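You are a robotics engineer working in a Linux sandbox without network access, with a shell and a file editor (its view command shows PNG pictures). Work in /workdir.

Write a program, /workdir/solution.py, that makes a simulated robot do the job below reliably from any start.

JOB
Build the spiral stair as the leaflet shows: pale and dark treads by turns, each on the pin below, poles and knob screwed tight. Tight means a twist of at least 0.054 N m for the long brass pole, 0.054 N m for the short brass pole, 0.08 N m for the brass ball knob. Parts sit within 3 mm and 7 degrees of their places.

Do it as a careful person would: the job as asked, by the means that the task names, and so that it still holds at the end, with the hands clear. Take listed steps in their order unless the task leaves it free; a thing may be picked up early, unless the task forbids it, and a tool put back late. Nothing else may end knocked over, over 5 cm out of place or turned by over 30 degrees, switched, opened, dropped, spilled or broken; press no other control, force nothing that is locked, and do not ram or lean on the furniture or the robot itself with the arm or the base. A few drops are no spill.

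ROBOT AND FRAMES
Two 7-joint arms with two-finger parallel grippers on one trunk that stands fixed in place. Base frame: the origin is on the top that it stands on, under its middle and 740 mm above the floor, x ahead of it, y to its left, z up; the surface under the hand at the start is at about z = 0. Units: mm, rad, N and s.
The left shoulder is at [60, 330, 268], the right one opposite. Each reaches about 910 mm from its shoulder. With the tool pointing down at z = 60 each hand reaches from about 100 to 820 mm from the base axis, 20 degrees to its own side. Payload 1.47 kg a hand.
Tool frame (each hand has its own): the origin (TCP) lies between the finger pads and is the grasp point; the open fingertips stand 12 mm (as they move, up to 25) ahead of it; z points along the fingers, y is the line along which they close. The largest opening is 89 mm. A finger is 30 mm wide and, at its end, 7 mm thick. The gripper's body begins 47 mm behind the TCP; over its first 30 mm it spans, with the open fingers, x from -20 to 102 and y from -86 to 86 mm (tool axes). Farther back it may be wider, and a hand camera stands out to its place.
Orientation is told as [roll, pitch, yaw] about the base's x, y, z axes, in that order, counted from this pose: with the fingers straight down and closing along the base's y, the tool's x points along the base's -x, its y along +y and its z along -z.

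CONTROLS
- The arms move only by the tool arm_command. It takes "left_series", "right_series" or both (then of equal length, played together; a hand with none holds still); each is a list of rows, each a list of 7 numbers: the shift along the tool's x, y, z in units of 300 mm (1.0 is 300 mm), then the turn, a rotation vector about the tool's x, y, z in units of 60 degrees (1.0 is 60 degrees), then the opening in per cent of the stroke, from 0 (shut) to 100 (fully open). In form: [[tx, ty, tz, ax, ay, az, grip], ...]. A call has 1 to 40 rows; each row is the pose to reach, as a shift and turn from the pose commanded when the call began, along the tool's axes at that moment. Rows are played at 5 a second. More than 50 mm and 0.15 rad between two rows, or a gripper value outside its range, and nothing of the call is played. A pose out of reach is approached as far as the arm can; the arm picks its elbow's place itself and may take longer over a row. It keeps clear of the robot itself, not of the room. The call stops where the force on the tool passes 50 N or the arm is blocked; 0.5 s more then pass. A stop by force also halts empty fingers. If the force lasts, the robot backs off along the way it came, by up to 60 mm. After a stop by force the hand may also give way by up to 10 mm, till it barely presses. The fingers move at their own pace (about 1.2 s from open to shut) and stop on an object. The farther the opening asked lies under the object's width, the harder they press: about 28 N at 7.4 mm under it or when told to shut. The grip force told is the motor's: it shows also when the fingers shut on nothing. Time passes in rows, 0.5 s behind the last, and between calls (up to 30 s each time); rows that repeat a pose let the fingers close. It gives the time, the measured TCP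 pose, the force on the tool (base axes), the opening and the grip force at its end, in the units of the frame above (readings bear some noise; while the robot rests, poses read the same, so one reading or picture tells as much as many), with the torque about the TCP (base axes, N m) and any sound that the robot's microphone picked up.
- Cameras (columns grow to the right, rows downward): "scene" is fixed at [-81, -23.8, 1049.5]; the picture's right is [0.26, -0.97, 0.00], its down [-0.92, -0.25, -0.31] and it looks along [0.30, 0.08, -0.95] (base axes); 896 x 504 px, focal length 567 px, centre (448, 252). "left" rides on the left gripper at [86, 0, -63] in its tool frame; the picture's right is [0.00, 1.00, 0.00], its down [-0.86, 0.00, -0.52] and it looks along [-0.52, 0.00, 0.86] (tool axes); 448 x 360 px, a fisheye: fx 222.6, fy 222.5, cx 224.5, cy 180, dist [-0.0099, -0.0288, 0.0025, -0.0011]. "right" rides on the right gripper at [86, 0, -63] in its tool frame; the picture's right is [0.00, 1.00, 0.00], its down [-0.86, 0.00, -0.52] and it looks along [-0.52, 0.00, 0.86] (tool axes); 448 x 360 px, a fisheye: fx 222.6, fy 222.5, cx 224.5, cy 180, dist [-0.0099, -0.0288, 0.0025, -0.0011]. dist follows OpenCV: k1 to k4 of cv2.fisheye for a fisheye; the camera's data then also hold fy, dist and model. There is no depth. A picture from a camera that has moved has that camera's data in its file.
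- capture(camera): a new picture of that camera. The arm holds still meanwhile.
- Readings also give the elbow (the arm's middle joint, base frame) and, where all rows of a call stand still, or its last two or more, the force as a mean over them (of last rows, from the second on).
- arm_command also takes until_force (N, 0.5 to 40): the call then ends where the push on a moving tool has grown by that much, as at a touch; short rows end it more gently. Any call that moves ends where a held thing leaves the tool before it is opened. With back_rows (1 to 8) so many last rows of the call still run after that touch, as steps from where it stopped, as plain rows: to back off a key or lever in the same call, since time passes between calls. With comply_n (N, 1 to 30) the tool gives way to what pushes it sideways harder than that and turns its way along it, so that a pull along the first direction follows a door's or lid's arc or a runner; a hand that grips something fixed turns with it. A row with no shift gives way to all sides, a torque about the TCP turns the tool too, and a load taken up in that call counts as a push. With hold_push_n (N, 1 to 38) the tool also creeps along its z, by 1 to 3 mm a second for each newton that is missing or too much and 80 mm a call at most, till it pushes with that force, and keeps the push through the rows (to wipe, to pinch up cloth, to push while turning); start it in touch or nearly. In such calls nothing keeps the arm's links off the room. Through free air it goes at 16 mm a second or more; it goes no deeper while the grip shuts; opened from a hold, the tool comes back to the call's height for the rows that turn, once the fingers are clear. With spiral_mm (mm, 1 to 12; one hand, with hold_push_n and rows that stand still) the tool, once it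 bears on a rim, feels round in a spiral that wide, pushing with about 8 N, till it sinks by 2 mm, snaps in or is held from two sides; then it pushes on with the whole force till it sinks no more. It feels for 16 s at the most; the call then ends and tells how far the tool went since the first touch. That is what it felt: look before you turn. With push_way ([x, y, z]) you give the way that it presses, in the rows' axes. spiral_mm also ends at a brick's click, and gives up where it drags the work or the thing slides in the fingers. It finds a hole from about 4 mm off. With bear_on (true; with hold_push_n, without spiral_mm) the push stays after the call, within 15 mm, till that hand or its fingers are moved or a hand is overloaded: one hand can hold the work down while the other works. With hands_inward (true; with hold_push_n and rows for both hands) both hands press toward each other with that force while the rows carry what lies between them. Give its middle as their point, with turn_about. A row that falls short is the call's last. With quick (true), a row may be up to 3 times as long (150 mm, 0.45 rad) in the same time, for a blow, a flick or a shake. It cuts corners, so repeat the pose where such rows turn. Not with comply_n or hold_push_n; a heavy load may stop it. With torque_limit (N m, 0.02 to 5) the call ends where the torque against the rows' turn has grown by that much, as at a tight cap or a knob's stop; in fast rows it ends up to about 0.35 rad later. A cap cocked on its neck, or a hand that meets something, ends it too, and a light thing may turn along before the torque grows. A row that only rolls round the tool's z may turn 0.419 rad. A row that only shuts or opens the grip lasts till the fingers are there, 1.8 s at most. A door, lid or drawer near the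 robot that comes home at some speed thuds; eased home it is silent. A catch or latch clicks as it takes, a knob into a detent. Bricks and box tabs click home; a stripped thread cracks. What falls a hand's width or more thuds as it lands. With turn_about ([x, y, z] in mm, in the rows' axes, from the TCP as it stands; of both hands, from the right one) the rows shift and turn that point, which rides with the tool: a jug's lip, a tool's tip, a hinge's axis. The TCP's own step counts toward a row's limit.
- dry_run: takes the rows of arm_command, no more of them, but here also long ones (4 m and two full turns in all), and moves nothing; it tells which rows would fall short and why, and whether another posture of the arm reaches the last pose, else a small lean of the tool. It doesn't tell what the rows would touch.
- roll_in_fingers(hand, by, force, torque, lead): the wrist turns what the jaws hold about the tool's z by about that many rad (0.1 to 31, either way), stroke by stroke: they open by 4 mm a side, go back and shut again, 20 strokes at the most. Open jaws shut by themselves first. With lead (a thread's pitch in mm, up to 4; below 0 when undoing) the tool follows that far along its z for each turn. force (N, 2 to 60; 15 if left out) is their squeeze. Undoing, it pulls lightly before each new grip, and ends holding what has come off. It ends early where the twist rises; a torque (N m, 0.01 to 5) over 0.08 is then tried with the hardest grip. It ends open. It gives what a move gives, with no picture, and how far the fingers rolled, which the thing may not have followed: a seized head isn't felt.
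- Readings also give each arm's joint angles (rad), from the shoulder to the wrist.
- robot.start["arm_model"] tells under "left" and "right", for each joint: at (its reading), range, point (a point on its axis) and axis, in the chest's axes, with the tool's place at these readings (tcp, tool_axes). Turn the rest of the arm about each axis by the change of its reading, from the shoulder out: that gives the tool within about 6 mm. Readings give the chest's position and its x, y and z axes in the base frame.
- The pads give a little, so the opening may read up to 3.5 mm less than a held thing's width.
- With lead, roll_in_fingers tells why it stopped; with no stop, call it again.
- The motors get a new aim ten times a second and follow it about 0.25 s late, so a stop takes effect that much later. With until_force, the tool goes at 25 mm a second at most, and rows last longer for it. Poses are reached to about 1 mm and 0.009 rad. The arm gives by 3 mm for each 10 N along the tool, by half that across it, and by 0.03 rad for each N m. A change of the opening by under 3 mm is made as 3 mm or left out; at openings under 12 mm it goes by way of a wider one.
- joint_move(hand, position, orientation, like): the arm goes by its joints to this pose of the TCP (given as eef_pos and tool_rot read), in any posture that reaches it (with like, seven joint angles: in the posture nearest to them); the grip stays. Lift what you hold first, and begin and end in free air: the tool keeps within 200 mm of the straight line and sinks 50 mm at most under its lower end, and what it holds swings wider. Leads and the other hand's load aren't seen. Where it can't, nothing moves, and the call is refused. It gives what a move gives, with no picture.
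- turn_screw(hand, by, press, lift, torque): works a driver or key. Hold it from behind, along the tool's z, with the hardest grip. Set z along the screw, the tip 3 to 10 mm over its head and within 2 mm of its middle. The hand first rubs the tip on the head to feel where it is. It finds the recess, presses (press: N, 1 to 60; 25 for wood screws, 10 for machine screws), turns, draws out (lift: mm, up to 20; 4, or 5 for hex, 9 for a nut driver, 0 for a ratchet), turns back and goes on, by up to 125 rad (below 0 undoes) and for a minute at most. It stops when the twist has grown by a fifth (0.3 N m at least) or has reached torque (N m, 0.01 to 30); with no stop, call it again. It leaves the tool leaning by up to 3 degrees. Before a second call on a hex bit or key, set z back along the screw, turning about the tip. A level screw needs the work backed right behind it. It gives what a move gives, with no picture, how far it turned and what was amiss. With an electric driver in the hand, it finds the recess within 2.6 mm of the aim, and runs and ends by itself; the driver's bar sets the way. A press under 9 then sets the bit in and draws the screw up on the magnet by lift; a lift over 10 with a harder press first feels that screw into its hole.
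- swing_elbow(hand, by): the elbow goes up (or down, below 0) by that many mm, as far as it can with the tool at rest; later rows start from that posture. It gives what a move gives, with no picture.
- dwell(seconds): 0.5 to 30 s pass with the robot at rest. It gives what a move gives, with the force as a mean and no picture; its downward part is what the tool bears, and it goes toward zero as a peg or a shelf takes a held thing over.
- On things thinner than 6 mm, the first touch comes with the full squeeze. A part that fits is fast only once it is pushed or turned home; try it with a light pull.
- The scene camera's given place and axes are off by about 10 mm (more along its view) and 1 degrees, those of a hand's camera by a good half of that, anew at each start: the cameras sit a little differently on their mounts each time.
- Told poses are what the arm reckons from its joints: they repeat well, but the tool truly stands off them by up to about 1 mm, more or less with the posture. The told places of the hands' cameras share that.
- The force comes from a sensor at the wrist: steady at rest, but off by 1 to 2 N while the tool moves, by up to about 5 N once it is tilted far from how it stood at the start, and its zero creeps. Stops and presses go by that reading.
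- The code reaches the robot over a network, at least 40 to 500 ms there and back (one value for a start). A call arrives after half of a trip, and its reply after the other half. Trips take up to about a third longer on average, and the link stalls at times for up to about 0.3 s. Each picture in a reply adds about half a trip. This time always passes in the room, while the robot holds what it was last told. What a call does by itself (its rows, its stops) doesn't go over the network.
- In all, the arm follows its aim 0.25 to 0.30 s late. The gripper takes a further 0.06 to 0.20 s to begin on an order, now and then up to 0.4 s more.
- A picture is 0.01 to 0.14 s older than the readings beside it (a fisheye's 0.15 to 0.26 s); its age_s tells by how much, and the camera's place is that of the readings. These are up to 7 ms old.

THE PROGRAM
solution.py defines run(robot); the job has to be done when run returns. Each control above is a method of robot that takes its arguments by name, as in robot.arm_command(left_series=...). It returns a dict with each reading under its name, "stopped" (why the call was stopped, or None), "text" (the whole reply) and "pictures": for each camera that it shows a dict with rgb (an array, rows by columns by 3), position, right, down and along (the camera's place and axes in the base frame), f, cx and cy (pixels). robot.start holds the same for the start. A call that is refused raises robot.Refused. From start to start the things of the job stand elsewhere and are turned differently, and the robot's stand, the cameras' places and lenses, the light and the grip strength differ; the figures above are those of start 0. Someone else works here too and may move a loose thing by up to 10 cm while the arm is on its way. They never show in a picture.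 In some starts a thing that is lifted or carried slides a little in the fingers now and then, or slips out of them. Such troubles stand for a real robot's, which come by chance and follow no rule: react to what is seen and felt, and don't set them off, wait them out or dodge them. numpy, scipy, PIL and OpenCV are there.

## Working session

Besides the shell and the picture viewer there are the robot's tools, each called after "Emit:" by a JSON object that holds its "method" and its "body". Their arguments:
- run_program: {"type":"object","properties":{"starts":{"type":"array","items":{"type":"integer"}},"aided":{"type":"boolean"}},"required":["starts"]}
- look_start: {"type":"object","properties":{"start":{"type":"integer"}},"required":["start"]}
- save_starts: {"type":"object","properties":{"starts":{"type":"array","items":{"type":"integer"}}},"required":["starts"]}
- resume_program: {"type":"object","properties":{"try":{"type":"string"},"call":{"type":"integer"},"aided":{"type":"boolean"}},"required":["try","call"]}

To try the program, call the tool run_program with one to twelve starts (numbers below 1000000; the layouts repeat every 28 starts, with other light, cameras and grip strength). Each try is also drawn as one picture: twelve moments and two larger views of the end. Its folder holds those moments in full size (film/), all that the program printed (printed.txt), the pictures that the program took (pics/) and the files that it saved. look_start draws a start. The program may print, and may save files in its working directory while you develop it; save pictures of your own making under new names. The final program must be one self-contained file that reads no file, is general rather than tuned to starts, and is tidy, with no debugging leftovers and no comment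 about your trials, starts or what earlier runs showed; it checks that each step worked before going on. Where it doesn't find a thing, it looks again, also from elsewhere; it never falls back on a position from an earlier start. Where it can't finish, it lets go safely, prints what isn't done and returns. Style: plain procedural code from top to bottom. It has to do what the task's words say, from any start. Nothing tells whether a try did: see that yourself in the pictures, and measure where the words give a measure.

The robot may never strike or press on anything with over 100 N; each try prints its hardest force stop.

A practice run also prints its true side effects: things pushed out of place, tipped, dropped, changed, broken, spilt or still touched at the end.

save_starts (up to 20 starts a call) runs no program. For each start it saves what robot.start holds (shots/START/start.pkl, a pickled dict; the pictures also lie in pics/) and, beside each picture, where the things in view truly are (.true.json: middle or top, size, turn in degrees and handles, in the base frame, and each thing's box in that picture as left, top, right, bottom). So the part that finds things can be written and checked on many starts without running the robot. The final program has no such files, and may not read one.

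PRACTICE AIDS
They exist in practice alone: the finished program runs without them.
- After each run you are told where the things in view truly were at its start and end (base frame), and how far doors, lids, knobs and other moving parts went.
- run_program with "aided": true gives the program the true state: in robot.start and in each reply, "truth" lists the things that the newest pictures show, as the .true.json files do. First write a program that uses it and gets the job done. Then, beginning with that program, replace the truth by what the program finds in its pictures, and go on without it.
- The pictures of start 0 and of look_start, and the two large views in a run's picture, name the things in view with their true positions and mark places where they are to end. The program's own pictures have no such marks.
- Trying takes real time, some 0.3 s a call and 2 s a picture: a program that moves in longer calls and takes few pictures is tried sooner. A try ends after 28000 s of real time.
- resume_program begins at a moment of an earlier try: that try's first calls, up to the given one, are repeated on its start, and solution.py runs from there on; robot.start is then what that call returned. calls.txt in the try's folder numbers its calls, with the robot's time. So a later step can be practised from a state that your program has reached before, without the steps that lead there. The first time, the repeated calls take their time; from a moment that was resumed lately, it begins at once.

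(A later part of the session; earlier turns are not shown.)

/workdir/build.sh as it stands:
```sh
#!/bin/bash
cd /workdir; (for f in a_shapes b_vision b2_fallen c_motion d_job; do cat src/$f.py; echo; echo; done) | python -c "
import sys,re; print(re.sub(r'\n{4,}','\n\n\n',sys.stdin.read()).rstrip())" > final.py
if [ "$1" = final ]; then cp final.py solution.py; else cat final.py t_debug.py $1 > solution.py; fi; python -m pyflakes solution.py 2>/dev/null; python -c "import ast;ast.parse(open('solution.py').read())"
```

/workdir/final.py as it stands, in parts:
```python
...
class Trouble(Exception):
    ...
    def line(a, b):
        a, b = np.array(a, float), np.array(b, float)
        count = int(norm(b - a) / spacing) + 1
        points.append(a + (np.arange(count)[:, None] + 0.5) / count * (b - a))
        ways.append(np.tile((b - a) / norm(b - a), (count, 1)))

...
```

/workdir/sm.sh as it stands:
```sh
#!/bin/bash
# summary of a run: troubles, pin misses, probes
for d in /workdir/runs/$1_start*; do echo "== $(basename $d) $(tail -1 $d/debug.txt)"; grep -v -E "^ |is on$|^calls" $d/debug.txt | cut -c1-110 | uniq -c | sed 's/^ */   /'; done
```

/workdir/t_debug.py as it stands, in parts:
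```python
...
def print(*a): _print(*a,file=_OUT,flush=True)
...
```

View /tmp/v.png

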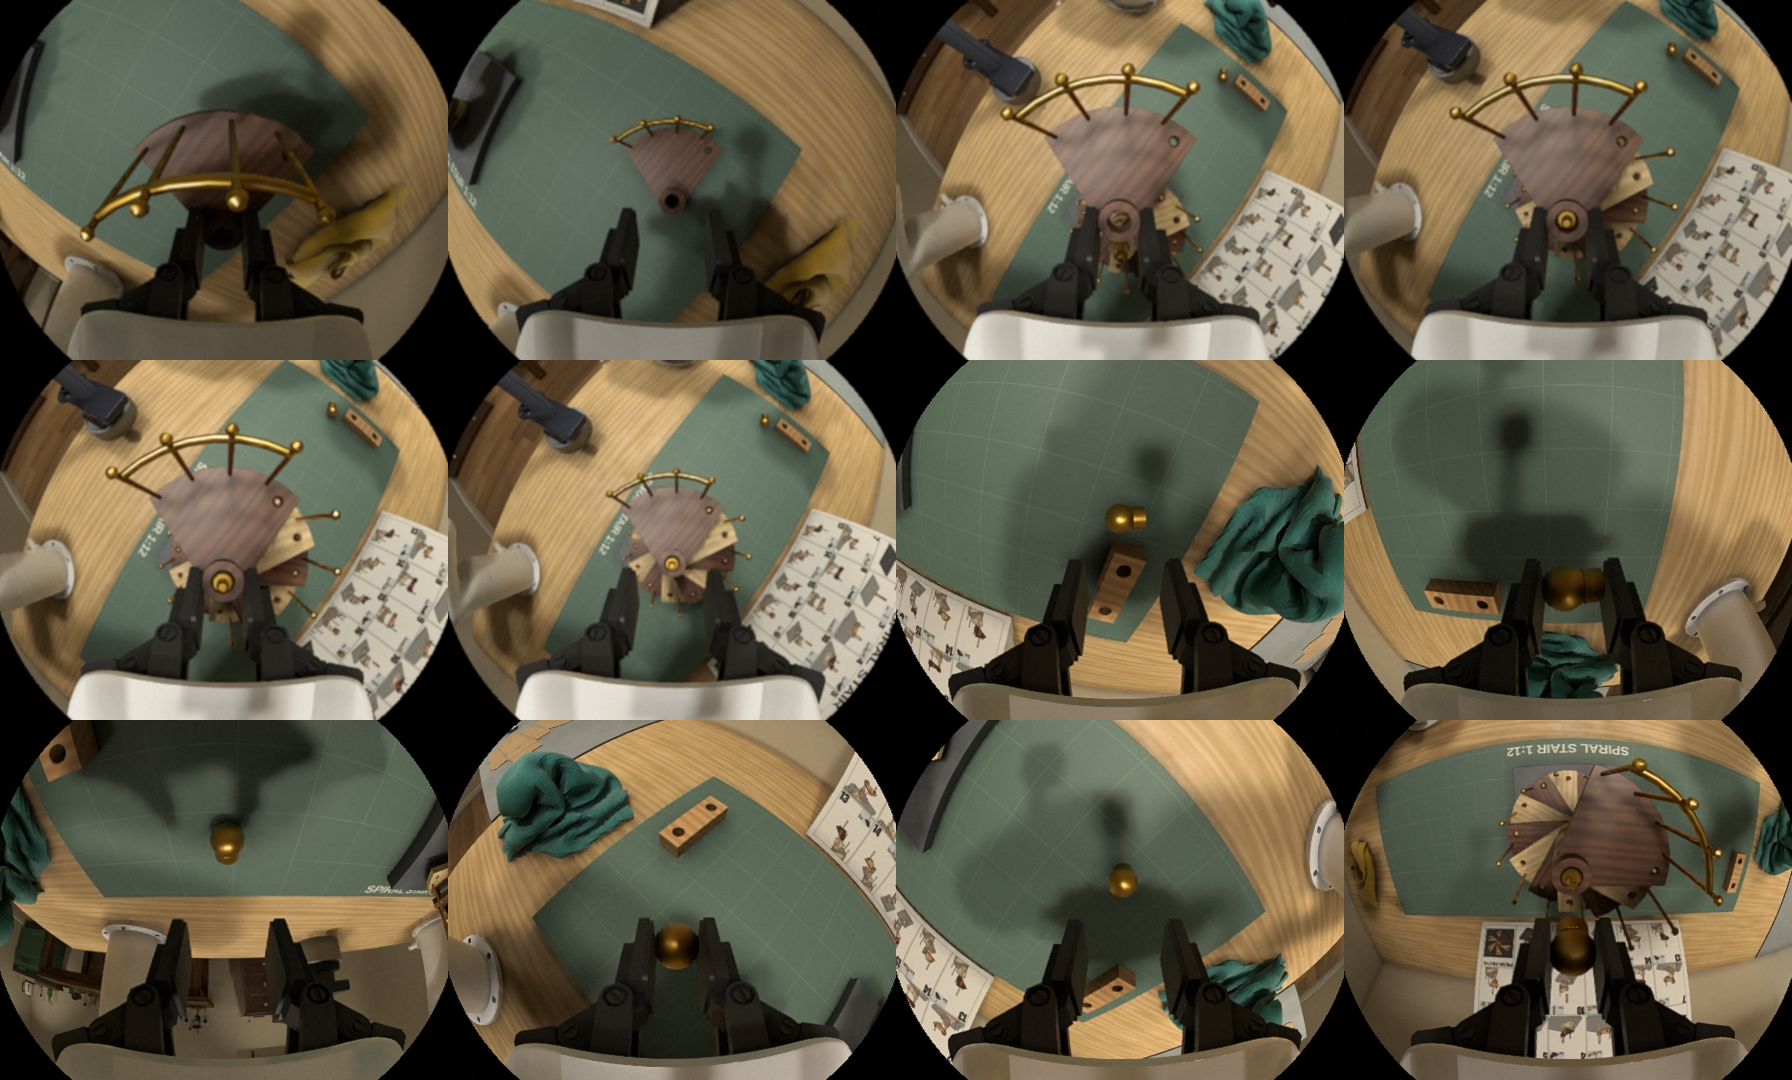

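```bash
cd /workdir && ./build.sh
```

```text
(no output)
```

Emit:
{"method": "run_program", "body": {"starts": [211,210,200,186,187,188,189,190,191,192,193,194], "aided": true}}

```text
start 211: the program ran to its end; ended at 1865 s after 695 calls; force stops 0; side effects: none; picture: runs/049_start211/film.png
truly, at the start (base frame, mm): pale maple tread middle [151.0, -215.0, 34.0], turned 28.0 degrees; dark walnut tread middle [260.0, 170.0, 42.0], turned 107.0 degrees; pale maple tread middle [361.0, -122.0, 42.0], turned -15.0 degrees; dark walnut tread middle [466.0, 278.0, 42.0], turned -15.0 degrees; pale maple tread middle [465.0, 102.0, 42.0], turned 110.0 degrees; dark walnut tread middle [202.0, -117.0, 42.0], turned 80.0 degrees; pale maple tread middle [256.0, 278.0, 42.0], turned -15.0 degrees; dark walnut tread middle [337.0, -231.0, 42.0], turned 148.0 degrees; pale maple tread middle [466.0, -122.0, 42.0], turned -15.0 degrees; dark walnut tread middle [361.0, 278.0, 42.0], turned -15.0 degrees; pale maple tread middle [361.0, 178.0, 42.0], turned -15.0 degrees; railed landing middle [478.0, -268.0, 45.0], turned 26.0 degrees; long brass pole middle [438.0, 365.0, 74.0], turned 90.0 degrees; short brass pole middle [382.0, 365.0, 58.0], turned 90.0 degrees; brass ball knob middle [290.0, 365.0, 26.0], turned 90.0 degrees; teal t-shirt middle [303.0, 545.0, 34.0], its own corners (two of the hem, then the upper outer ends) [[372.0, 545.0, 2.0], [316.0, 545.0, 1.0], [275.0, 639.0, 1.0], [362.0, 463.0, 5.0]], the middle of its top edge [212.0, 550.0, 2.0], 21% lying open
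truly, at the end (base frame, mm): pale maple tread middle [324.0, 53.0, 240.0], turned 61.0 degrees; dark walnut tread middle [340.0, -7.0, 156.0], turned -89.0 degrees; pale maple tread middle [297.0, 36.0, 71.0], turned 120.0 degrees; dark walnut tread middle [340.0, 48.0, 223.0], turned 31.0 degrees; pale maple tread middle [352.0, 4.0, 172.0], turned -59.0 degrees; dark walnut tread middle [292.0, 21.0, 88.0], turned 150.0 degrees; pale maple tread middle [352.0, 36.0, 206.0], turned 1.0 degrees; dark walnut tread middle [308.0, -7.0, 122.0], turned -149.0 degrees; pale maple tread middle [297.0, 5.0, 105.0], turned -180.0 degrees; dark walnut tread middle [357.0, 20.0, 189.0], turned -29.0 degrees; pale maple tread middle [324.0, -12.0, 139.0], turned -119.0 degrees; railed landing middle [295.0, 49.0, 259.0], turned 92.0 degrees; short brass pole middle [324.0, 20.0, 206.0], turned 71.0 degrees; brass ball knob middle [324.0, 20.0, 261.0], turned 75.0 degrees; teal t-shirt middle [303.0, 545.0, 34.0], its own corners (two of the hem, then the upper outer ends) [[372.0, 545.0, 2.0], [316.0, 545.0, 1.0], [275.0, 639.0, 1.0], [362.0, 463.0, 5.0]], the middle of its top edge [212.0, 550.0, 2.0], 21% lying open; yellow duster middle [384.0, -495.0, 16.0], its own corners [[398.0, -522.0, 1.0], [309.0, -489.0, 1.0], [392.0, -546.0, 21.0], [520.0, -530.0, 1.0]], 28% lying open
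END calls 695 real 1529 left 0

start 210: the program ran to its end; ended at 1659 s after 717 calls; force stops 0; side effects: none; picture: runs/049_start210/film.png
truly, at the start (base frame, mm): pale maple tread middle [256.0, -322.0, 42.0], turned -15.0 degrees; dark walnut tread middle [256.0, 78.0, 42.0], turned -15.0 degrees; pale maple tread middle [361.0, -222.0, 42.0], turned -15.0 degrees; dark walnut tread middle [466.0, 178.0, 42.0], turned -15.0 degrees; pale maple tread middle [467.0, 52.0, 42.0], turned -154.0 degrees; dark walnut tread middle [256.0, -222.0, 42.0], turned -15.0 degrees; pale maple tread middle [256.0, 178.0, 42.0], turned -15.0 degrees; dark walnut tread middle [361.0, -322.0, 42.0], turned -15.0 degrees; pale maple tread middle [488.0, -119.0, 42.0], turned -107.0 degrees; dark walnut tread middle [367.0, 162.0, 42.0], turned 0.0 degrees; pale maple tread middle [361.0, 78.0, 42.0], turned -15.0 degrees; railed landing middle [478.0, -335.0, 45.0], turned -2.0 degrees; long brass pole middle [438.0, 265.0, 74.0], turned 90.0 degrees; short brass pole middle [382.0, 265.0, 58.0], turned 90.0 degrees; brass ball knob middle [337.0, 309.0, 21.0], turned 118.0 degrees; slate plinth middle [325.0, -80.0, 29.0], turned -90.0 degrees
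truly, at the end (base frame, mm): pale maple tread middle [326.0, -47.0, 240.0], turned 59.0 degrees; dark walnut tread middle [293.0, -79.0, 88.0], turned 149.0 degrees; pale maple tread middle [353.0, -96.0, 172.0], turned -60.0 degrees; dark walnut tread middle [341.0, -108.0, 156.0], turned -90.0 degrees; pale maple tread middle [298.0, -63.0, 71.0], turned 119.0 degrees; dark walnut tread middle [357.0, -81.0, 189.0], turned -31.0 degrees; pale maple tread middle [324.0, -111.0, 139.0], turned -120.0 degrees; dark walnut tread middle [342.0, -52.0, 223.0], turned 29.0 degrees; pale maple tread middle [354.0, -65.0, 206.0], turned -1.0 degrees; dark walnut tread middle [309.0, -107.0, 122.0], turned -150.0 degrees; pale maple tread middle [297.0, -95.0, 105.0], turned 179.0 degrees; railed landing middle [297.0, -50.0, 259.0], turned 89.0 degrees; short brass pole middle [325.0, -80.0, 206.0], turned 76.0 degrees; brass ball knob middle [325.0, -80.0, 261.0], turned 180.0 degrees; teal t-shirt middle [304.0, 445.0, 34.0], its own corners (two of the hem, then the upper outer ends) [[373.0, 445.0, 2.0], [316.0, 445.0, 1.0], [275.0, 539.0, 1.0], [363.0, 363.0, 5.0]], the middle of its top edge [213.0, 450.0, 2.0], 21% lying open; yellow duster middle [384.0, -595.0, 16.0], its own corners [[398.0, -623.0, 1.0], [309.0, -589.0, 1.0], [391.0, -646.0, 21.0], [520.0, -630.0, 1.0]], 28% lying open
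END calls 717 real 1467 left 0

start 200: the program ran to its end; ended at 1857 s after 762 calls; force stops 0; side effects: none; picture: runs/049_start200/film.png
truly, at the start (base frame, mm): pale maple tread middle [217.0, -322.0, 42.0], turned 86.0 degrees; dark walnut tread middle [256.0, 78.0, 42.0], turned -15.0 degrees; pale maple tread middle [349.0, -217.0, 42.0], turned -100.0 degrees; dark walnut tread middle [514.0, 222.0, 42.0], turned -62.0 degrees; pale maple tread middle [461.0, 7.0, 42.0], turned 79.0 degrees; dark walnut tread middle [256.0, -222.0, 42.0], turned -15.0 degrees; pale maple tread middle [256.0, 178.0, 42.0], turned -15.0 degrees; dark walnut tread middle [361.0, -322.0, 42.0], turned -15.0 degrees; pale maple tread middle [460.0, -199.0, 42.0], turned 70.0 degrees; dark walnut tread middle [361.0, 178.0, 42.0], turned -15.0 degrees; pale maple tread middle [361.0, 78.0, 42.0], turned -15.0 degrees; railed landing middle [505.0, -376.0, 45.0], turned -52.0 degrees; long brass pole middle [438.0, 265.0, 74.0], turned 90.0 degrees; short brass pole middle [382.0, 265.0, 58.0], turned 90.0 degrees; brass ball knob middle [283.0, 309.0, 21.0], turned -155.0 degrees; stair leaflet middle [643.0, -92.0, 133.0], turned -89.0 degrees
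truly, at the end (base frame, mm): pale maple tread middle [353.0, -64.0, 206.0], turned 1.0 degrees; dark walnut tread middle [293.0, -79.0, 88.0], turned 150.0 degrees; pale maple tread middle [325.0, -47.0, 240.0], turned 62.0 degrees; dark walnut tread middle [341.0, -52.0, 223.0], turned 31.0 degrees; pale maple tread middle [297.0, -63.0, 71.0], turned 119.0 degrees; dark walnut tread middle [309.0, -107.0, 122.0], turned -149.0 degrees; pale maple tread middle [353.0, -95.0, 172.0], turned -59.0 degrees; dark walnut tread middle [357.0, -80.0, 189.0], turned -29.0 degrees; pale maple tread middle [325.0, -112.0, 139.0], turned -119.0 degrees; dark walnut tread middle [341.0, -107.0, 156.0], turned -89.0 degrees; pale maple tread middle [297.0, -95.0, 105.0], turned -180.0 degrees; railed landing middle [295.0, -52.0, 259.0], turned 92.0 degrees; short brass pole middle [325.0, -80.0, 206.0], turned 68.0 degrees; brass ball knob middle [325.0, -80.0, 261.0], turned 134.0 degrees; teal t-shirt middle [303.0, 445.0, 34.0], its own corners (two of the hem, then the upper outer ends) [[372.0, 445.0, 2.0], [316.0, 445.0, 1.0], [275.0, 539.0, 1.0], [362.0, 363.0, 5.0]], the middle of its top edge [212.0, 450.0, 2.0], 21% lying open; yellow duster middle [384.0, -595.0, 16.0], its own corners [[398.0, -622.0, 1.0], [309.0, -589.0, 1.0], [392.0, -646.0, 21.0], [520.0, -630.0, 1.0]], 28% lying open
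END calls 762 real 1596 left 0

start 186: the program ran to its end; ended at 1775 s after 783 calls; force stops 0; side effects: none; picture: runs/049_start186/film.png
truly, at the start (base frame, mm): pale maple tread middle [159.0, -231.0, 32.0], turned 179.0 degrees; dark walnut tread middle [256.0, 178.0, 42.0], turned -15.0 degrees; pale maple tread middle [361.0, -122.0, 42.0], turned -15.0 degrees; dark walnut tread middle [466.0, 278.0, 42.0], turned -15.0 degrees; pale maple tread middle [479.0, 179.0, 42.0], turned 5.0 degrees; dark walnut tread middle [171.0, -118.0, 38.0], turned -47.0 degrees; pale maple tread middle [256.0, 278.0, 42.0], turned -15.0 degrees; dark walnut tread middle [361.0, -222.0, 42.0], turned -15.0 degrees; pale maple tread middle [470.0, -149.0, 42.0], turned -146.0 degrees; dark walnut tread middle [361.0, 278.0, 42.0], turned -15.0 degrees; pale maple tread middle [361.0, 178.0, 42.0], turned -15.0 degrees; railed landing middle [282.0, -330.0, 45.0], turned 179.0 degrees; long brass pole middle [438.0, 365.0, 74.0], turned 90.0 degrees; short brass pole middle [382.0, 365.0, 58.0], turned 90.0 degrees; brass ball knob middle [320.0, 416.0, 21.0], turned 27.0 degrees; stair leaflet middle [639.0, 20.0, 133.0], turned -90.0 degrees
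truly, at the end (base frame, mm): pale maple tread middle [324.0, 52.0, 240.0], turned 60.0 degrees; dark walnut tread middle [307.0, -8.0, 122.0], turned -150.0 degrees; pale maple tread middle [296.0, 36.0, 71.0], turned 119.0 degrees; dark walnut tread middle [340.0, 47.0, 223.0], turned 29.0 degrees; pale maple tread middle [351.0, 3.0, 172.0], turned -60.0 degrees; dark walnut tread middle [339.0, -8.0, 156.0], turned -90.0 degrees; pale maple tread middle [352.0, 35.0, 206.0], turned -1.0 degrees; dark walnut tread middle [292.0, 20.0, 88.0], turned 149.0 degrees; pale maple tread middle [295.0, 4.0, 105.0], turned 179.0 degrees; dark walnut tread middle [355.0, 19.0, 189.0], turned -30.0 degrees; pale maple tread middle [323.0, -12.0, 139.0], turned -120.0 degrees; railed landing middle [295.0, 48.0, 259.0], turned 90.0 degrees; short brass pole middle [323.0, 20.0, 206.0], turned 84.0 degrees; brass ball knob middle [323.0, 20.0, 261.0], turned -172.0 degrees; teal t-shirt middle [304.0, 545.0, 34.0], its own corners (two of the hem, then the upper outer ends) [[373.0, 545.0, 2.0], [316.0, 545.0, 1.0], [275.0, 639.0, 1.0], [363.0, 463.0, 5.0]], the middle of its top edge [213.0, 550.0, 2.0], 21% lying open; yellow duster middle [384.0, -495.0, 16.0], its own corners [[398.0, -523.0, 1.0], [309.0, -489.0, 1.0], [391.0, -546.0, 21.0], [520.0, -530.0, 1.0]], 28% lying open
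END calls 783 real 1497 left 0

start 187: the program ran to its end; ended at 1534 s after 649 calls; force stops 0; side effects: none; picture: runs/049_start187/film.png
truly, at the start (base frame, mm): pale maple tread middle [168.0, -243.0, 38.0], turned -18.0 degrees; dark walnut tread middle [256.0, 178.0, 42.0], turned -15.0 degrees; pale maple tread middle [361.0, -122.0, 42.0], turned -15.0 degrees; dark walnut tread middle [466.0, 278.0, 42.0], turned -15.0 degrees; pale maple tread middle [466.0, 178.0, 42.0], turned -15.0 degrees; dark walnut tread middle [174.0, -63.0, 38.0], turned 108.0 degrees; pale maple tread middle [256.0, 278.0, 42.0], turned -15.0 degrees; dark walnut tread middle [361.0, -222.0, 42.0], turned -15.0 degrees; pale maple tread middle [463.0, -107.0, 42.0], turned -122.0 degrees; dark walnut tread middle [361.0, 278.0, 42.0], turned -15.0 degrees; pale maple tread middle [361.0, 178.0, 42.0], turned -15.0 degrees; railed landing middle [476.0, -268.0, 45.0], turned 94.0 degrees; long brass pole middle [438.0, 365.0, 74.0], turned 90.0 degrees; short brass pole middle [382.0, 365.0, 58.0], turned 90.0 degrees; brass ball knob middle [337.0, 407.0, 21.0], turned -171.0 degrees; stair leaflet middle [640.0, 86.0, 133.0], turned -89.0 degrees
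truly, at the end (base frame, mm): pale maple tread middle [324.0, 53.0, 240.0], turned 60.0 degrees; dark walnut tread middle [308.0, -7.0, 122.0], turned -150.0 degrees; pale maple tread middle [297.0, 37.0, 71.0], turned 119.0 degrees; dark walnut tread middle [340.0, 48.0, 223.0], turned 30.0 degrees; pale maple tread middle [351.0, 4.0, 172.0], turned -60.0 degrees; dark walnut tread middle [292.0, 21.0, 88.0], turned 150.0 degrees; pale maple tread middle [352.0, 36.0, 206.0], turned 0.0 degrees; dark walnut tread middle [356.0, 20.0, 189.0], turned -30.0 degrees; pale maple tread middle [296.0, 5.0, 105.0], turned 180.0 degrees; dark walnut tread middle [340.0, -7.0, 156.0], turned -90.0 degrees; pale maple tread middle [324.0, -11.0, 139.0], turned -119.0 degrees; railed landing middle [295.0, 49.0, 259.0], turned 91.0 degrees; short brass pole middle [324.0, 20.0, 206.0], turned 72.0 degrees; brass ball knob middle [324.0, 20.0, 261.0], turned 137.0 degrees; teal t-shirt middle [303.0, 545.0, 34.0], its own corners (two of the hem, then the upper outer ends) [[372.0, 545.0, 2.0], [316.0, 545.0, 1.0], [275.0, 639.0, 1.0], [362.0, 463.0, 5.0]], the middle of its top edge [212.0, 550.0, 2.0], 21% lying open; yellow duster middle [384.0, -495.0, 16.0], its own corners [[398.0, -522.0, 1.0], [309.0, -489.0, 1.0], [392.0, -546.0, 21.0], [520.0, -530.0, 1.0]], 28% lying open
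END calls 649 real 1401 left 0

start 188: the program ran to its end; ended at 1535 s after 648 calls; force stops 0; side effects: none; picture: runs/049_start188/film.png
truly, at the start (base frame, mm): pale maple tread middle [174.0, -218.0, 38.0], turned -68.0 degrees; dark walnut tread middle [256.0, 178.0, 42.0], turned -15.0 degrees; pale maple tread middle [361.0, -122.0, 42.0], turned -15.0 degrees; dark walnut tread middle [461.0, 281.0, 42.0], turned 82.0 degrees; pale maple tread middle [498.0, 148.0, 42.0], turned -97.0 degrees; dark walnut tread middle [182.0, -32.0, 38.0], turned 80.0 degrees; pale maple tread middle [256.0, 278.0, 42.0], turned -15.0 degrees; dark walnut tread middle [361.0, -222.0, 42.0], turned -15.0 degrees; pale maple tread middle [466.0, -122.0, 42.0], turned -15.0 degrees; dark walnut tread middle [361.0, 278.0, 42.0], turned -15.0 degrees; pale maple tread middle [361.0, 178.0, 42.0], turned -15.0 degrees; railed landing middle [470.0, -288.0, 45.0], turned 170.0 degrees; long brass pole middle [438.0, 365.0, 74.0], turned 90.0 degrees; short brass pole middle [382.0, 365.0, 58.0], turned 90.0 degrees; brass ball knob middle [322.0, 376.0, 21.0], turned -48.0 degrees; stair leaflet middle [639.0, 20.0, 133.0], turned -90.0 degrees
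truly, at the end (base frame, mm): pale maple tread middle [326.0, 53.0, 240.0], turned 61.0 degrees; dark walnut tread middle [309.0, -6.0, 122.0], turned -150.0 degrees; pale maple tread middle [298.0, 37.0, 71.0], turned 119.0 degrees; dark walnut tread middle [342.0, 49.0, 223.0], turned 30.0 degrees; pale maple tread middle [353.0, 5.0, 172.0], turned -60.0 degrees; dark walnut tread middle [293.0, 22.0, 88.0], turned 149.0 degrees; pale maple tread middle [353.0, 37.0, 206.0], turned 0.0 degrees; dark walnut tread middle [357.0, 21.0, 189.0], turned -30.0 degrees; pale maple tread middle [297.0, 6.0, 105.0], turned 180.0 degrees; dark walnut tread middle [341.0, -7.0, 156.0], turned -90.0 degrees; pale maple tread middle [325.0, -11.0, 139.0], turned -120.0 degrees; railed landing middle [296.0, 49.0, 259.0], turned 91.0 degrees; short brass pole middle [325.0, 21.0, 206.0], turned 61.0 degrees; brass ball knob middle [325.0, 21.0, 261.0], turned 161.0 degrees; teal t-shirt middle [304.0, 545.0, 34.0], its own corners (two of the hem, then the upper outer ends) [[373.0, 545.0, 2.0], [316.0, 545.0, 1.0], [275.0, 639.0, 1.0], [363.0, 463.0, 5.0]], the middle of its top edge [213.0, 550.0, 2.0], 21% lying open; yellow duster middle [384.0, -495.0, 16.0], its own corners [[398.0, -523.0, 1.0], [309.0, -489.0, 1.0], [391.0, -546.0, 21.0], [520.0, -530.0, 1.0]], 28% lying open
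END calls 648 real 1402 left 0

start 189: the program ran to its end; ended at 1870 s after 818 calls; force stops 0; side effects: none; picture: runs/049_start189/film.png
truly, at the start (base frame, mm): pale maple tread middle [244.0, -341.0, 42.0], turned 80.0 degrees; dark walnut tread middle [179.0, 22.0, 39.0], turned -7.0 degrees; pale maple tread middle [361.0, -222.0, 42.0], turned -15.0 degrees; dark walnut tread middle [466.0, 178.0, 42.0], turned -15.0 degrees; pale maple tread middle [466.0, 78.0, 42.0], turned -15.0 degrees; dark walnut tread middle [179.0, -204.0, 39.0], turned 112.0 degrees; pale maple tread middle [256.0, 178.0, 42.0], turned -15.0 degrees; dark walnut tread middle [361.0, -322.0, 42.0], turned -15.0 degrees; pale maple tread middle [474.0, -108.0, 42.0], turned -10.0 degrees; dark walnut tread middle [361.0, 178.0, 42.0], turned -15.0 degrees; pale maple tread middle [361.0, 78.0, 42.0], turned -15.0 degrees; railed landing middle [509.0, -392.0, 45.0], turned -114.0 degrees; long brass pole middle [438.0, 265.0, 74.0], turned 90.0 degrees; short brass pole middle [382.0, 265.0, 58.0], turned 90.0 degrees; brass ball knob middle [258.0, 264.0, 21.0], turned 66.0 degrees; stair leaflet middle [639.0, -70.0, 133.0], turned -88.0 degrees
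truly, at the end (base frame, mm): pale maple tread middle [353.0, -64.0, 206.0], turned 0.0 degrees; dark walnut tread middle [308.0, -107.0, 122.0], turned -150.0 degrees; pale maple tread middle [297.0, -95.0, 105.0], turned 180.0 degrees; dark walnut tread middle [357.0, -81.0, 189.0], turned -31.0 degrees; pale maple tread middle [324.0, -111.0, 139.0], turned -120.0 degrees; dark walnut tread middle [292.0, -79.0, 88.0], turned 149.0 degrees; pale maple tread middle [352.0, -96.0, 172.0], turned -61.0 degrees; dark walnut tread middle [341.0, -52.0, 223.0], turned 29.0 degrees; pale maple tread middle [326.0, -47.0, 240.0], turned 60.0 degrees; dark walnut tread middle [340.0, -107.0, 156.0], turned -90.0 degrees; pale maple tread middle [297.0, -63.0, 71.0], turned 120.0 degrees; railed landing middle [296.0, -50.0, 259.0], turned 90.0 degrees; short brass pole middle [324.0, -79.0, 206.0], turned 91.0 degrees; brass ball knob middle [324.0, -79.0, 261.0], turned 165.0 degrees; teal t-shirt middle [304.0, 445.0, 34.0], its own corners (two of the hem, then the upper outer ends) [[373.0, 445.0, 2.0], [316.0, 445.0, 1.0], [275.0, 539.0, 1.0], [363.0, 363.0, 5.0]], the middle of its top edge [213.0, 450.0, 2.0], 21% lying open; yellow duster middle [384.0, -595.0, 16.0], its own corners [[398.0, -623.0, 1.0], [309.0, -589.0, 1.0], [391.0, -646.0, 21.0], [520.0, -630.0, 1.0]], 28% lying open
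END calls 818 real 1625 left 0

start 190: the program ran to its end; ended at 1494 s after 580 calls; force stops 0; side effects: none; picture: runs/049_start190/film.png
truly, at the start (base frame, mm): pale maple tread middle [256.0, -322.0, 42.0], turned -15.0 degrees; dark walnut tread middle [256.0, 78.0, 42.0], turned -15.0 degrees; pale maple tread middle [361.0, -222.0, 42.0], turned -15.0 degrees; dark walnut tread middle [472.0, 191.0, 42.0], turned 84.0 degrees; pale maple tread middle [466.0, 78.0, 42.0], turned -15.0 degrees; dark walnut tread middle [179.0, -222.0, 39.0], turned -78.0 degrees; pale maple tread middle [256.0, 178.0, 42.0], turned -15.0 degrees; dark walnut tread middle [406.0, -325.0, 42.0], turned -102.0 degrees; pale maple tread middle [469.0, -147.0, 42.0], turned -41.0 degrees; dark walnut tread middle [389.0, 174.0, 42.0], turned -103.0 degrees; pale maple tread middle [361.0, 78.0, 42.0], turned -15.0 degrees; railed landing middle [281.0, -423.0, 45.0], turned -169.0 degrees; long brass pole middle [438.0, 265.0, 74.0], turned 90.0 degrees; short brass pole middle [382.0, 265.0, 58.0], turned 90.0 degrees; brass ball knob middle [273.0, 246.0, 21.0], turned 147.0 degrees; slate plinth middle [325.0, -80.0, 29.0], turned -90.0 degrees
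truly, at the end (base frame, mm): pale maple tread middle [325.0, -48.0, 240.0], turned 60.0 degrees; dark walnut tread middle [292.0, -79.0, 88.0], turned 149.0 degrees; pale maple tread middle [296.0, -95.0, 105.0], turned 179.0 degrees; dark walnut tread middle [339.0, -108.0, 156.0], turned -90.0 degrees; pale maple tread middle [351.0, -96.0, 172.0], turned -60.0 degrees; dark walnut tread middle [341.0, -52.0, 223.0], turned 30.0 degrees; pale maple tread middle [352.0, -65.0, 206.0], turned 0.0 degrees; dark walnut tread middle [308.0, -107.0, 122.0], turned -150.0 degrees; pale maple tread middle [296.0, -64.0, 71.0], turned 119.0 degrees; dark walnut tread middle [356.0, -81.0, 189.0], turned -30.0 degrees; pale maple tread middle [323.0, -112.0, 139.0], turned -120.0 degrees; railed landing middle [295.0, -51.0, 259.0], turned 90.0 degrees; short brass pole middle [324.0, -80.0, 206.0], turned 88.0 degrees; brass ball knob middle [324.0, -80.0, 261.0], turned 130.0 degrees; teal t-shirt middle [304.0, 445.0, 34.0], its own corners (two of the hem, then the upper outer ends) [[373.0, 445.0, 2.0], [316.0, 445.0, 1.0], [275.0, 539.0, 1.0], [363.0, 363.0, 5.0]], the middle of its top edge [213.0, 450.0, 2.0], 21% lying open; yellow duster middle [384.0, -595.0, 16.0], its own corners [[398.0, -623.0, 1.0], [309.0, -589.0, 1.0], [391.0, -646.0, 21.0], [520.0, -630.0, 1.0]], 28% lying open
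END calls 580 real 1403 left 0

start 191: the program ran to its end; ended at 1524 s after 643 calls; force stops 0; side effects: none; picture: runs/049_start191/film.png
truly, at the start (base frame, mm): pale maple tread middle [234.0, -343.0, 42.0], turned 30.0 degrees; dark walnut tread middle [262.0, 61.0, 42.0], turned 179.0 degrees; pale maple tread middle [362.0, -233.0, 42.0], turned -172.0 degrees; dark walnut tread middle [505.0, 207.0, 42.0], turned 163.0 degrees; pale maple tread middle [466.0, 78.0, 42.0], turned -15.0 degrees; dark walnut tread middle [163.0, -226.0, 36.0], turned 42.0 degrees; pale maple tread middle [256.0, 178.0, 42.0], turned -15.0 degrees; dark walnut tread middle [361.0, -322.0, 42.0], turned -15.0 degrees; pale maple tread middle [493.0, -198.0, 42.0], turned 87.0 degrees; dark walnut tread middle [361.0, 178.0, 42.0], turned -15.0 degrees; pale maple tread middle [361.0, 78.0, 42.0], turned -15.0 degrees; railed landing middle [511.0, -405.0, 45.0], turned -162.0 degrees; long brass pole middle [438.0, 265.0, 74.0], turned 90.0 degrees; short brass pole middle [382.0, 265.0, 58.0], turned 90.0 degrees; brass ball knob middle [301.0, 315.0, 21.0], turned -11.0 degrees; stair leaflet middle [635.0, -71.0, 133.0], turned -90.0 degrees
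truly, at the end (base frame, mm): pale maple tread middle [353.0, -64.0, 206.0], turned -1.0 degrees; dark walnut tread middle [293.0, -79.0, 88.0], turned 149.0 degrees; pale maple tread middle [297.0, -63.0, 71.0], turned 119.0 degrees; dark walnut tread middle [308.0, -107.0, 122.0], turned -150.0 degrees; pale maple tread middle [326.0, -47.0, 240.0], turned 59.0 degrees; dark walnut tread middle [357.0, -81.0, 189.0], turned -31.0 degrees; pale maple tread middle [324.0, -112.0, 139.0], turned -120.0 degrees; dark walnut tread middle [342.0, -52.0, 223.0], turned 29.0 degrees; pale maple tread middle [352.0, -96.0, 172.0], turned -61.0 degrees; dark walnut tread middle [340.0, -108.0, 156.0], turned -90.0 degrees; pale maple tread middle [296.0, -95.0, 105.0], turned 179.0 degrees; railed landing middle [296.0, -51.0, 259.0], turned 89.0 degrees; short brass pole middle [324.0, -80.0, 206.0], turned 83.0 degrees; brass ball knob middle [324.0, -80.0, 261.0], turned 171.0 degrees; teal t-shirt middle [303.0, 445.0, 34.0], its own corners (two of the hem, then the upper outer ends) [[372.0, 445.0, 2.0], [316.0, 445.0, 1.0], [275.0, 539.0, 1.0], [362.0, 363.0, 5.0]], the middle of its top edge [212.0, 450.0, 2.0], 21% lying open; yellow duster middle [384.0, -595.0, 16.0], its own corners [[398.0, -622.0, 1.0], [309.0, -589.0, 1.0], [392.0, -646.0, 21.0], [520.0, -630.0, 1.0]], 28% lying open
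END calls 643 real 1391 left 0

start 192: the program ran to its end; ended at 1409 s after 614 calls; force stops 0; side effects: none; picture: runs/049_start192/film.png
truly, at the start (base frame, mm): pale maple tread middle [223.0, -296.0, 42.0], turned 7.0 degrees; dark walnut tread middle [250.0, 112.0, 42.0], turned 82.0 degrees; pale maple tread middle [361.0, -172.0, 42.0], turned -15.0 degrees; dark walnut tread middle [475.0, 188.0, 42.0], turned -160.0 degrees; pale maple tread middle [462.0, 49.0, 42.0], turned -116.0 degrees; dark walnut tread middle [169.0, -208.0, 32.0], turned 91.0 degrees; pale maple tread middle [256.0, 228.0, 42.0], turned -15.0 degrees; dark walnut tread middle [367.0, -293.0, 42.0], turned 110.0 degrees; pale maple tread middle [484.0, -208.0, 42.0], turned 165.0 degrees; dark walnut tread middle [361.0, 228.0, 42.0], turned -15.0 degrees; pale maple tread middle [367.0, 143.0, 42.0], turned 173.0 degrees; railed landing middle [473.0, -348.0, 45.0], turned -71.0 degrees; long brass pole middle [438.0, 315.0, 74.0], turned 90.0 degrees; short brass pole middle [382.0, 315.0, 58.0], turned 90.0 degrees; brass ball knob middle [284.0, 360.0, 21.0], turned 179.0 degrees; slate plinth middle [325.0, -30.0, 29.0], turned -90.0 degrees
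truly, at the end (base frame, mm): pale maple tread middle [326.0, 3.0, 240.0], turned 60.0 degrees; dark walnut tread middle [340.0, -58.0, 156.0], turned -90.0 degrees; pale maple tread middle [297.0, -13.0, 71.0], turned 119.0 degrees; dark walnut tread middle [308.0, -57.0, 122.0], turned -150.0 degrees; pale maple tread middle [296.0, -45.0, 105.0], turned 179.0 degrees; dark walnut tread middle [357.0, -31.0, 189.0], turned -30.0 degrees; pale maple tread middle [353.0, -15.0, 206.0], turned -1.0 degrees; dark walnut tread middle [292.0, -29.0, 88.0], turned 149.0 degrees; pale maple tread middle [352.0, -46.0, 172.0], turned -60.0 degrees; dark walnut tread middle [341.0, -2.0, 223.0], turned 29.0 degrees; pale maple tread middle [324.0, -62.0, 139.0], turned -120.0 degrees; railed landing middle [296.0, -1.0, 259.0], turned 90.0 degrees; short brass pole middle [324.0, -30.0, 206.0], turned 84.0 degrees; brass ball knob middle [324.0, -30.0, 261.0], turned 150.0 degrees; teal t-shirt middle [304.0, 495.0, 34.0], its own corners (two of the hem, then the upper outer ends) [[373.0, 495.0, 2.0], [316.0, 495.0, 1.0], [275.0, 589.0, 1.0], [363.0, 413.0, 5.0]], the middle of its top edge [213.0, 500.0, 2.0], 21% lying open; yellow duster middle [384.0, -545.0, 16.0], its own corners [[398.0, -573.0, 1.0], [309.0, -539.0, 1.0], [391.0, -596.0, 21.0], [520.0, -580.0, 1.0]], 28% lying open
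END calls 614 real 1292 left 0

start 193: the program ran to its end; ended at 1777 s after 625 calls; force stops 0; side effects: none; picture: runs/049_start193/film.png
truly, at the start (base frame, mm): pale maple tread middle [256.0, -322.0, 42.0], turned -15.0 degrees; dark walnut tread middle [165.0, 25.0, 34.0], turned 76.0 degrees; pale maple tread middle [361.0, -222.0, 42.0], turned -15.0 degrees; dark walnut tread middle [472.0, 153.0, 42.0], turned 7.0 degrees; pale maple tread middle [480.0, -4.0, 42.0], turned -50.0 degrees; dark walnut tread middle [181.0, -157.0, 39.0], turned -1.0 degrees; pale maple tread middle [256.0, 178.0, 42.0], turned -15.0 degrees; dark walnut tread middle [361.0, -322.0, 42.0], turned -15.0 degrees; pale maple tread middle [469.0, -193.0, 42.0], turned 50.0 degrees; dark walnut tread middle [361.0, 178.0, 42.0], turned -15.0 degrees; pale maple tread middle [361.0, 78.0, 42.0], turned -15.0 degrees; railed landing middle [412.0, -429.0, 45.0], turned -148.0 degrees; long brass pole middle [438.0, 265.0, 74.0], turned 90.0 degrees; short brass pole middle [382.0, 265.0, 58.0], turned 90.0 degrees; brass ball knob middle [290.0, 265.0, 26.0], turned 90.0 degrees; slate plinth middle [325.0, -80.0, 29.0], turned -90.0 degrees
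truly, at the end (base frame, mm): pale maple tread middle [325.0, -47.0, 240.0], turned 60.0 degrees; dark walnut tread middle [308.0, -107.0, 122.0], turned -150.0 degrees; pale maple tread middle [296.0, -95.0, 105.0], turned 179.0 degrees; dark walnut tread middle [292.0, -79.0, 88.0], turned 149.0 degrees; pale maple tread middle [323.0, -112.0, 139.0], turned -120.0 degrees; dark walnut tread middle [340.0, -108.0, 156.0], turned -91.0 degrees; pale maple tread middle [353.0, -65.0, 206.0], turned -1.0 degrees; dark walnut tread middle [357.0, -81.0, 189.0], turned -31.0 degrees; pale maple tread middle [352.0, -96.0, 172.0], turned -61.0 degrees; dark walnut tread middle [341.0, -52.0, 223.0], turned 29.0 degrees; pale maple tread middle [297.0, -63.0, 71.0], turned 119.0 degrees; railed landing middle [296.0, -51.0, 259.0], turned 90.0 degrees; short brass pole middle [324.0, -80.0, 206.0], turned 69.0 degrees; brass ball knob middle [324.0, -80.0, 261.0], turned 76.0 degrees; teal t-shirt middle [303.0, 445.0, 34.0], its own corners (two of the hem, then the upper outer ends) [[372.0, 445.0, 2.0], [316.0, 445.0, 1.0], [275.0, 539.0, 1.0], [362.0, 363.0, 5.0]], the middle of its top edge [212.0, 450.0, 2.0], 21% lying open; yellow duster middle [384.0, -595.0, 16.0], its own corners [[398.0, -622.0, 1.0], [309.0, -589.0, 1.0], [392.0, -646.0, 21.0], [520.0, -630.0, 1.0]], 28% lying open
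END calls 625 real 1551 left 0

start 194: the program ran to its end; ended at 1714 s after 712 calls; force stops 0; side effects: none; picture: runs/049_start194/film.png
truly, at the start (base frame, mm): pale maple tread middle [191.0, -286.0, 41.0], turned -110.0 degrees; dark walnut tread middle [256.0, 128.0, 42.0], turned -15.0 degrees; pale maple tread middle [361.0, -172.0, 42.0], turned -15.0 degrees; dark walnut tread middle [507.0, 254.0, 42.0], turned -111.0 degrees; pale maple tread middle [482.0, 85.0, 42.0], turned 16.0 degrees; dark walnut tread middle [157.0, -109.0, 32.0], turned -1.0 degrees; pale maple tread middle [256.0, 228.0, 42.0], turned -15.0 degrees; dark walnut tread middle [355.0, -279.0, 42.0], turned -55.0 degrees; pale maple tread middle [475.0, -136.0, 42.0], turned 163.0 degrees; dark walnut tread middle [355.0, 219.0, 42.0], turned -87.0 degrees; pale maple tread middle [361.0, 128.0, 42.0], turned -15.0 degrees; railed landing middle [354.0, -382.0, 45.0], turned -179.0 degrees; long brass pole middle [438.0, 315.0, 74.0], turned 90.0 degrees; short brass pole middle [382.0, 315.0, 58.0], turned 90.0 degrees; brass ball knob middle [320.0, 340.0, 21.0], turned -169.0 degrees; stair leaflet middle [639.0, -30.0, 133.0], turned -90.0 degrees
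truly, at the end (base frame, mm): pale maple tread middle [352.0, -13.0, 206.0], turned 1.0 degrees; dark walnut tread middle [292.0, -29.0, 88.0], turned 150.0 degrees; pale maple tread middle [297.0, -13.0, 71.0], turned 119.0 degrees; dark walnut tread middle [340.0, -57.0, 156.0], turned -89.0 degrees; pale maple tread middle [324.0, -61.0, 139.0], turned -119.0 degrees; dark walnut tread middle [340.0, -1.0, 223.0], turned 31.0 degrees; pale maple tread middle [324.0, 3.0, 240.0], turned 61.0 degrees; dark walnut tread middle [308.0, -57.0, 122.0], turned -150.0 degrees; pale maple tread middle [352.0, -45.0, 172.0], turned -59.0 degrees; dark walnut tread middle [356.0, -29.0, 189.0], turned -29.0 degrees; pale maple tread middle [296.0, -45.0, 105.0], turned 180.0 degrees; railed landing middle [295.0, -1.0, 259.0], turned 91.0 degrees; short brass pole middle [324.0, -29.0, 206.0], turned 73.0 degrees; brass ball knob middle [324.0, -29.0, 261.0], turned 175.0 degrees; teal t-shirt middle [303.0, 495.0, 34.0], its own corners (two of the hem, then the upper outer ends) [[372.0, 495.0, 2.0], [316.0, 495.0, 1.0], [275.0, 589.0, 1.0], [362.0, 413.0, 5.0]], the middle of its top edge [212.0, 500.0, 2.0], 21% lying open; yellow duster middle [384.0, -545.0, 16.0], its own corners [[398.0, -572.0, 1.0], [309.0, -539.0, 1.0], [392.0, -596.0, 21.0], [520.0, -580.0, 1.0]], 28% lying open
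END calls 712 real 1439 left 0
```

```bash
cd /workdir; ./sm.sh 049 | grep -v "^==" | sed 's/^ *[0-9]* //' | sed 's/^[a-z ]*[0-9]*: //' | sort | uniq -c; python - <<'E'
from PIL import Image, ImageDraw
import glob
fs=sorted(glob.glob('runs/048_start211/film/*.png'))
im=Image.open(fs[0]); print(im.size)
sx=im.size[0]/320
box=[int(v*sx) for v in (140,62,192,114)]
W=Image.new('RGB',(416*4,416*3))
for i,f in enumerate(fs):
    c=Image.open(f).crop(box).resize((416,416),Image.BICUBIC); d=ImageDraw.Draw(c)
    for k in range(0,416,52): d.line([(k,330),(k,416)],fill=(255,0,0))
    d.text((4,4),f.split('/')[-1],fill=(255,255,0)); W.paste(c,(416*(i%4),416*(i//4)))
W.save('/tmp/v.png')
E
grep -n roll runs/048_start211/calls.txt
```

```text
      1 it does not go on; lining it up again
      2 it is no longer where it was
      1 the long pole slipped out of the fingers
      7 the tread slipped out of the fingers
(640, 400)
77:77 249.2 s roll_in_fingers
460:460 1197.3 s roll_in_fingers
703:703 1808.4 s roll_in_fingers
704:704 1878.2 s roll_in_fingers
705:705 1903.1 s roll_in_fingers
```

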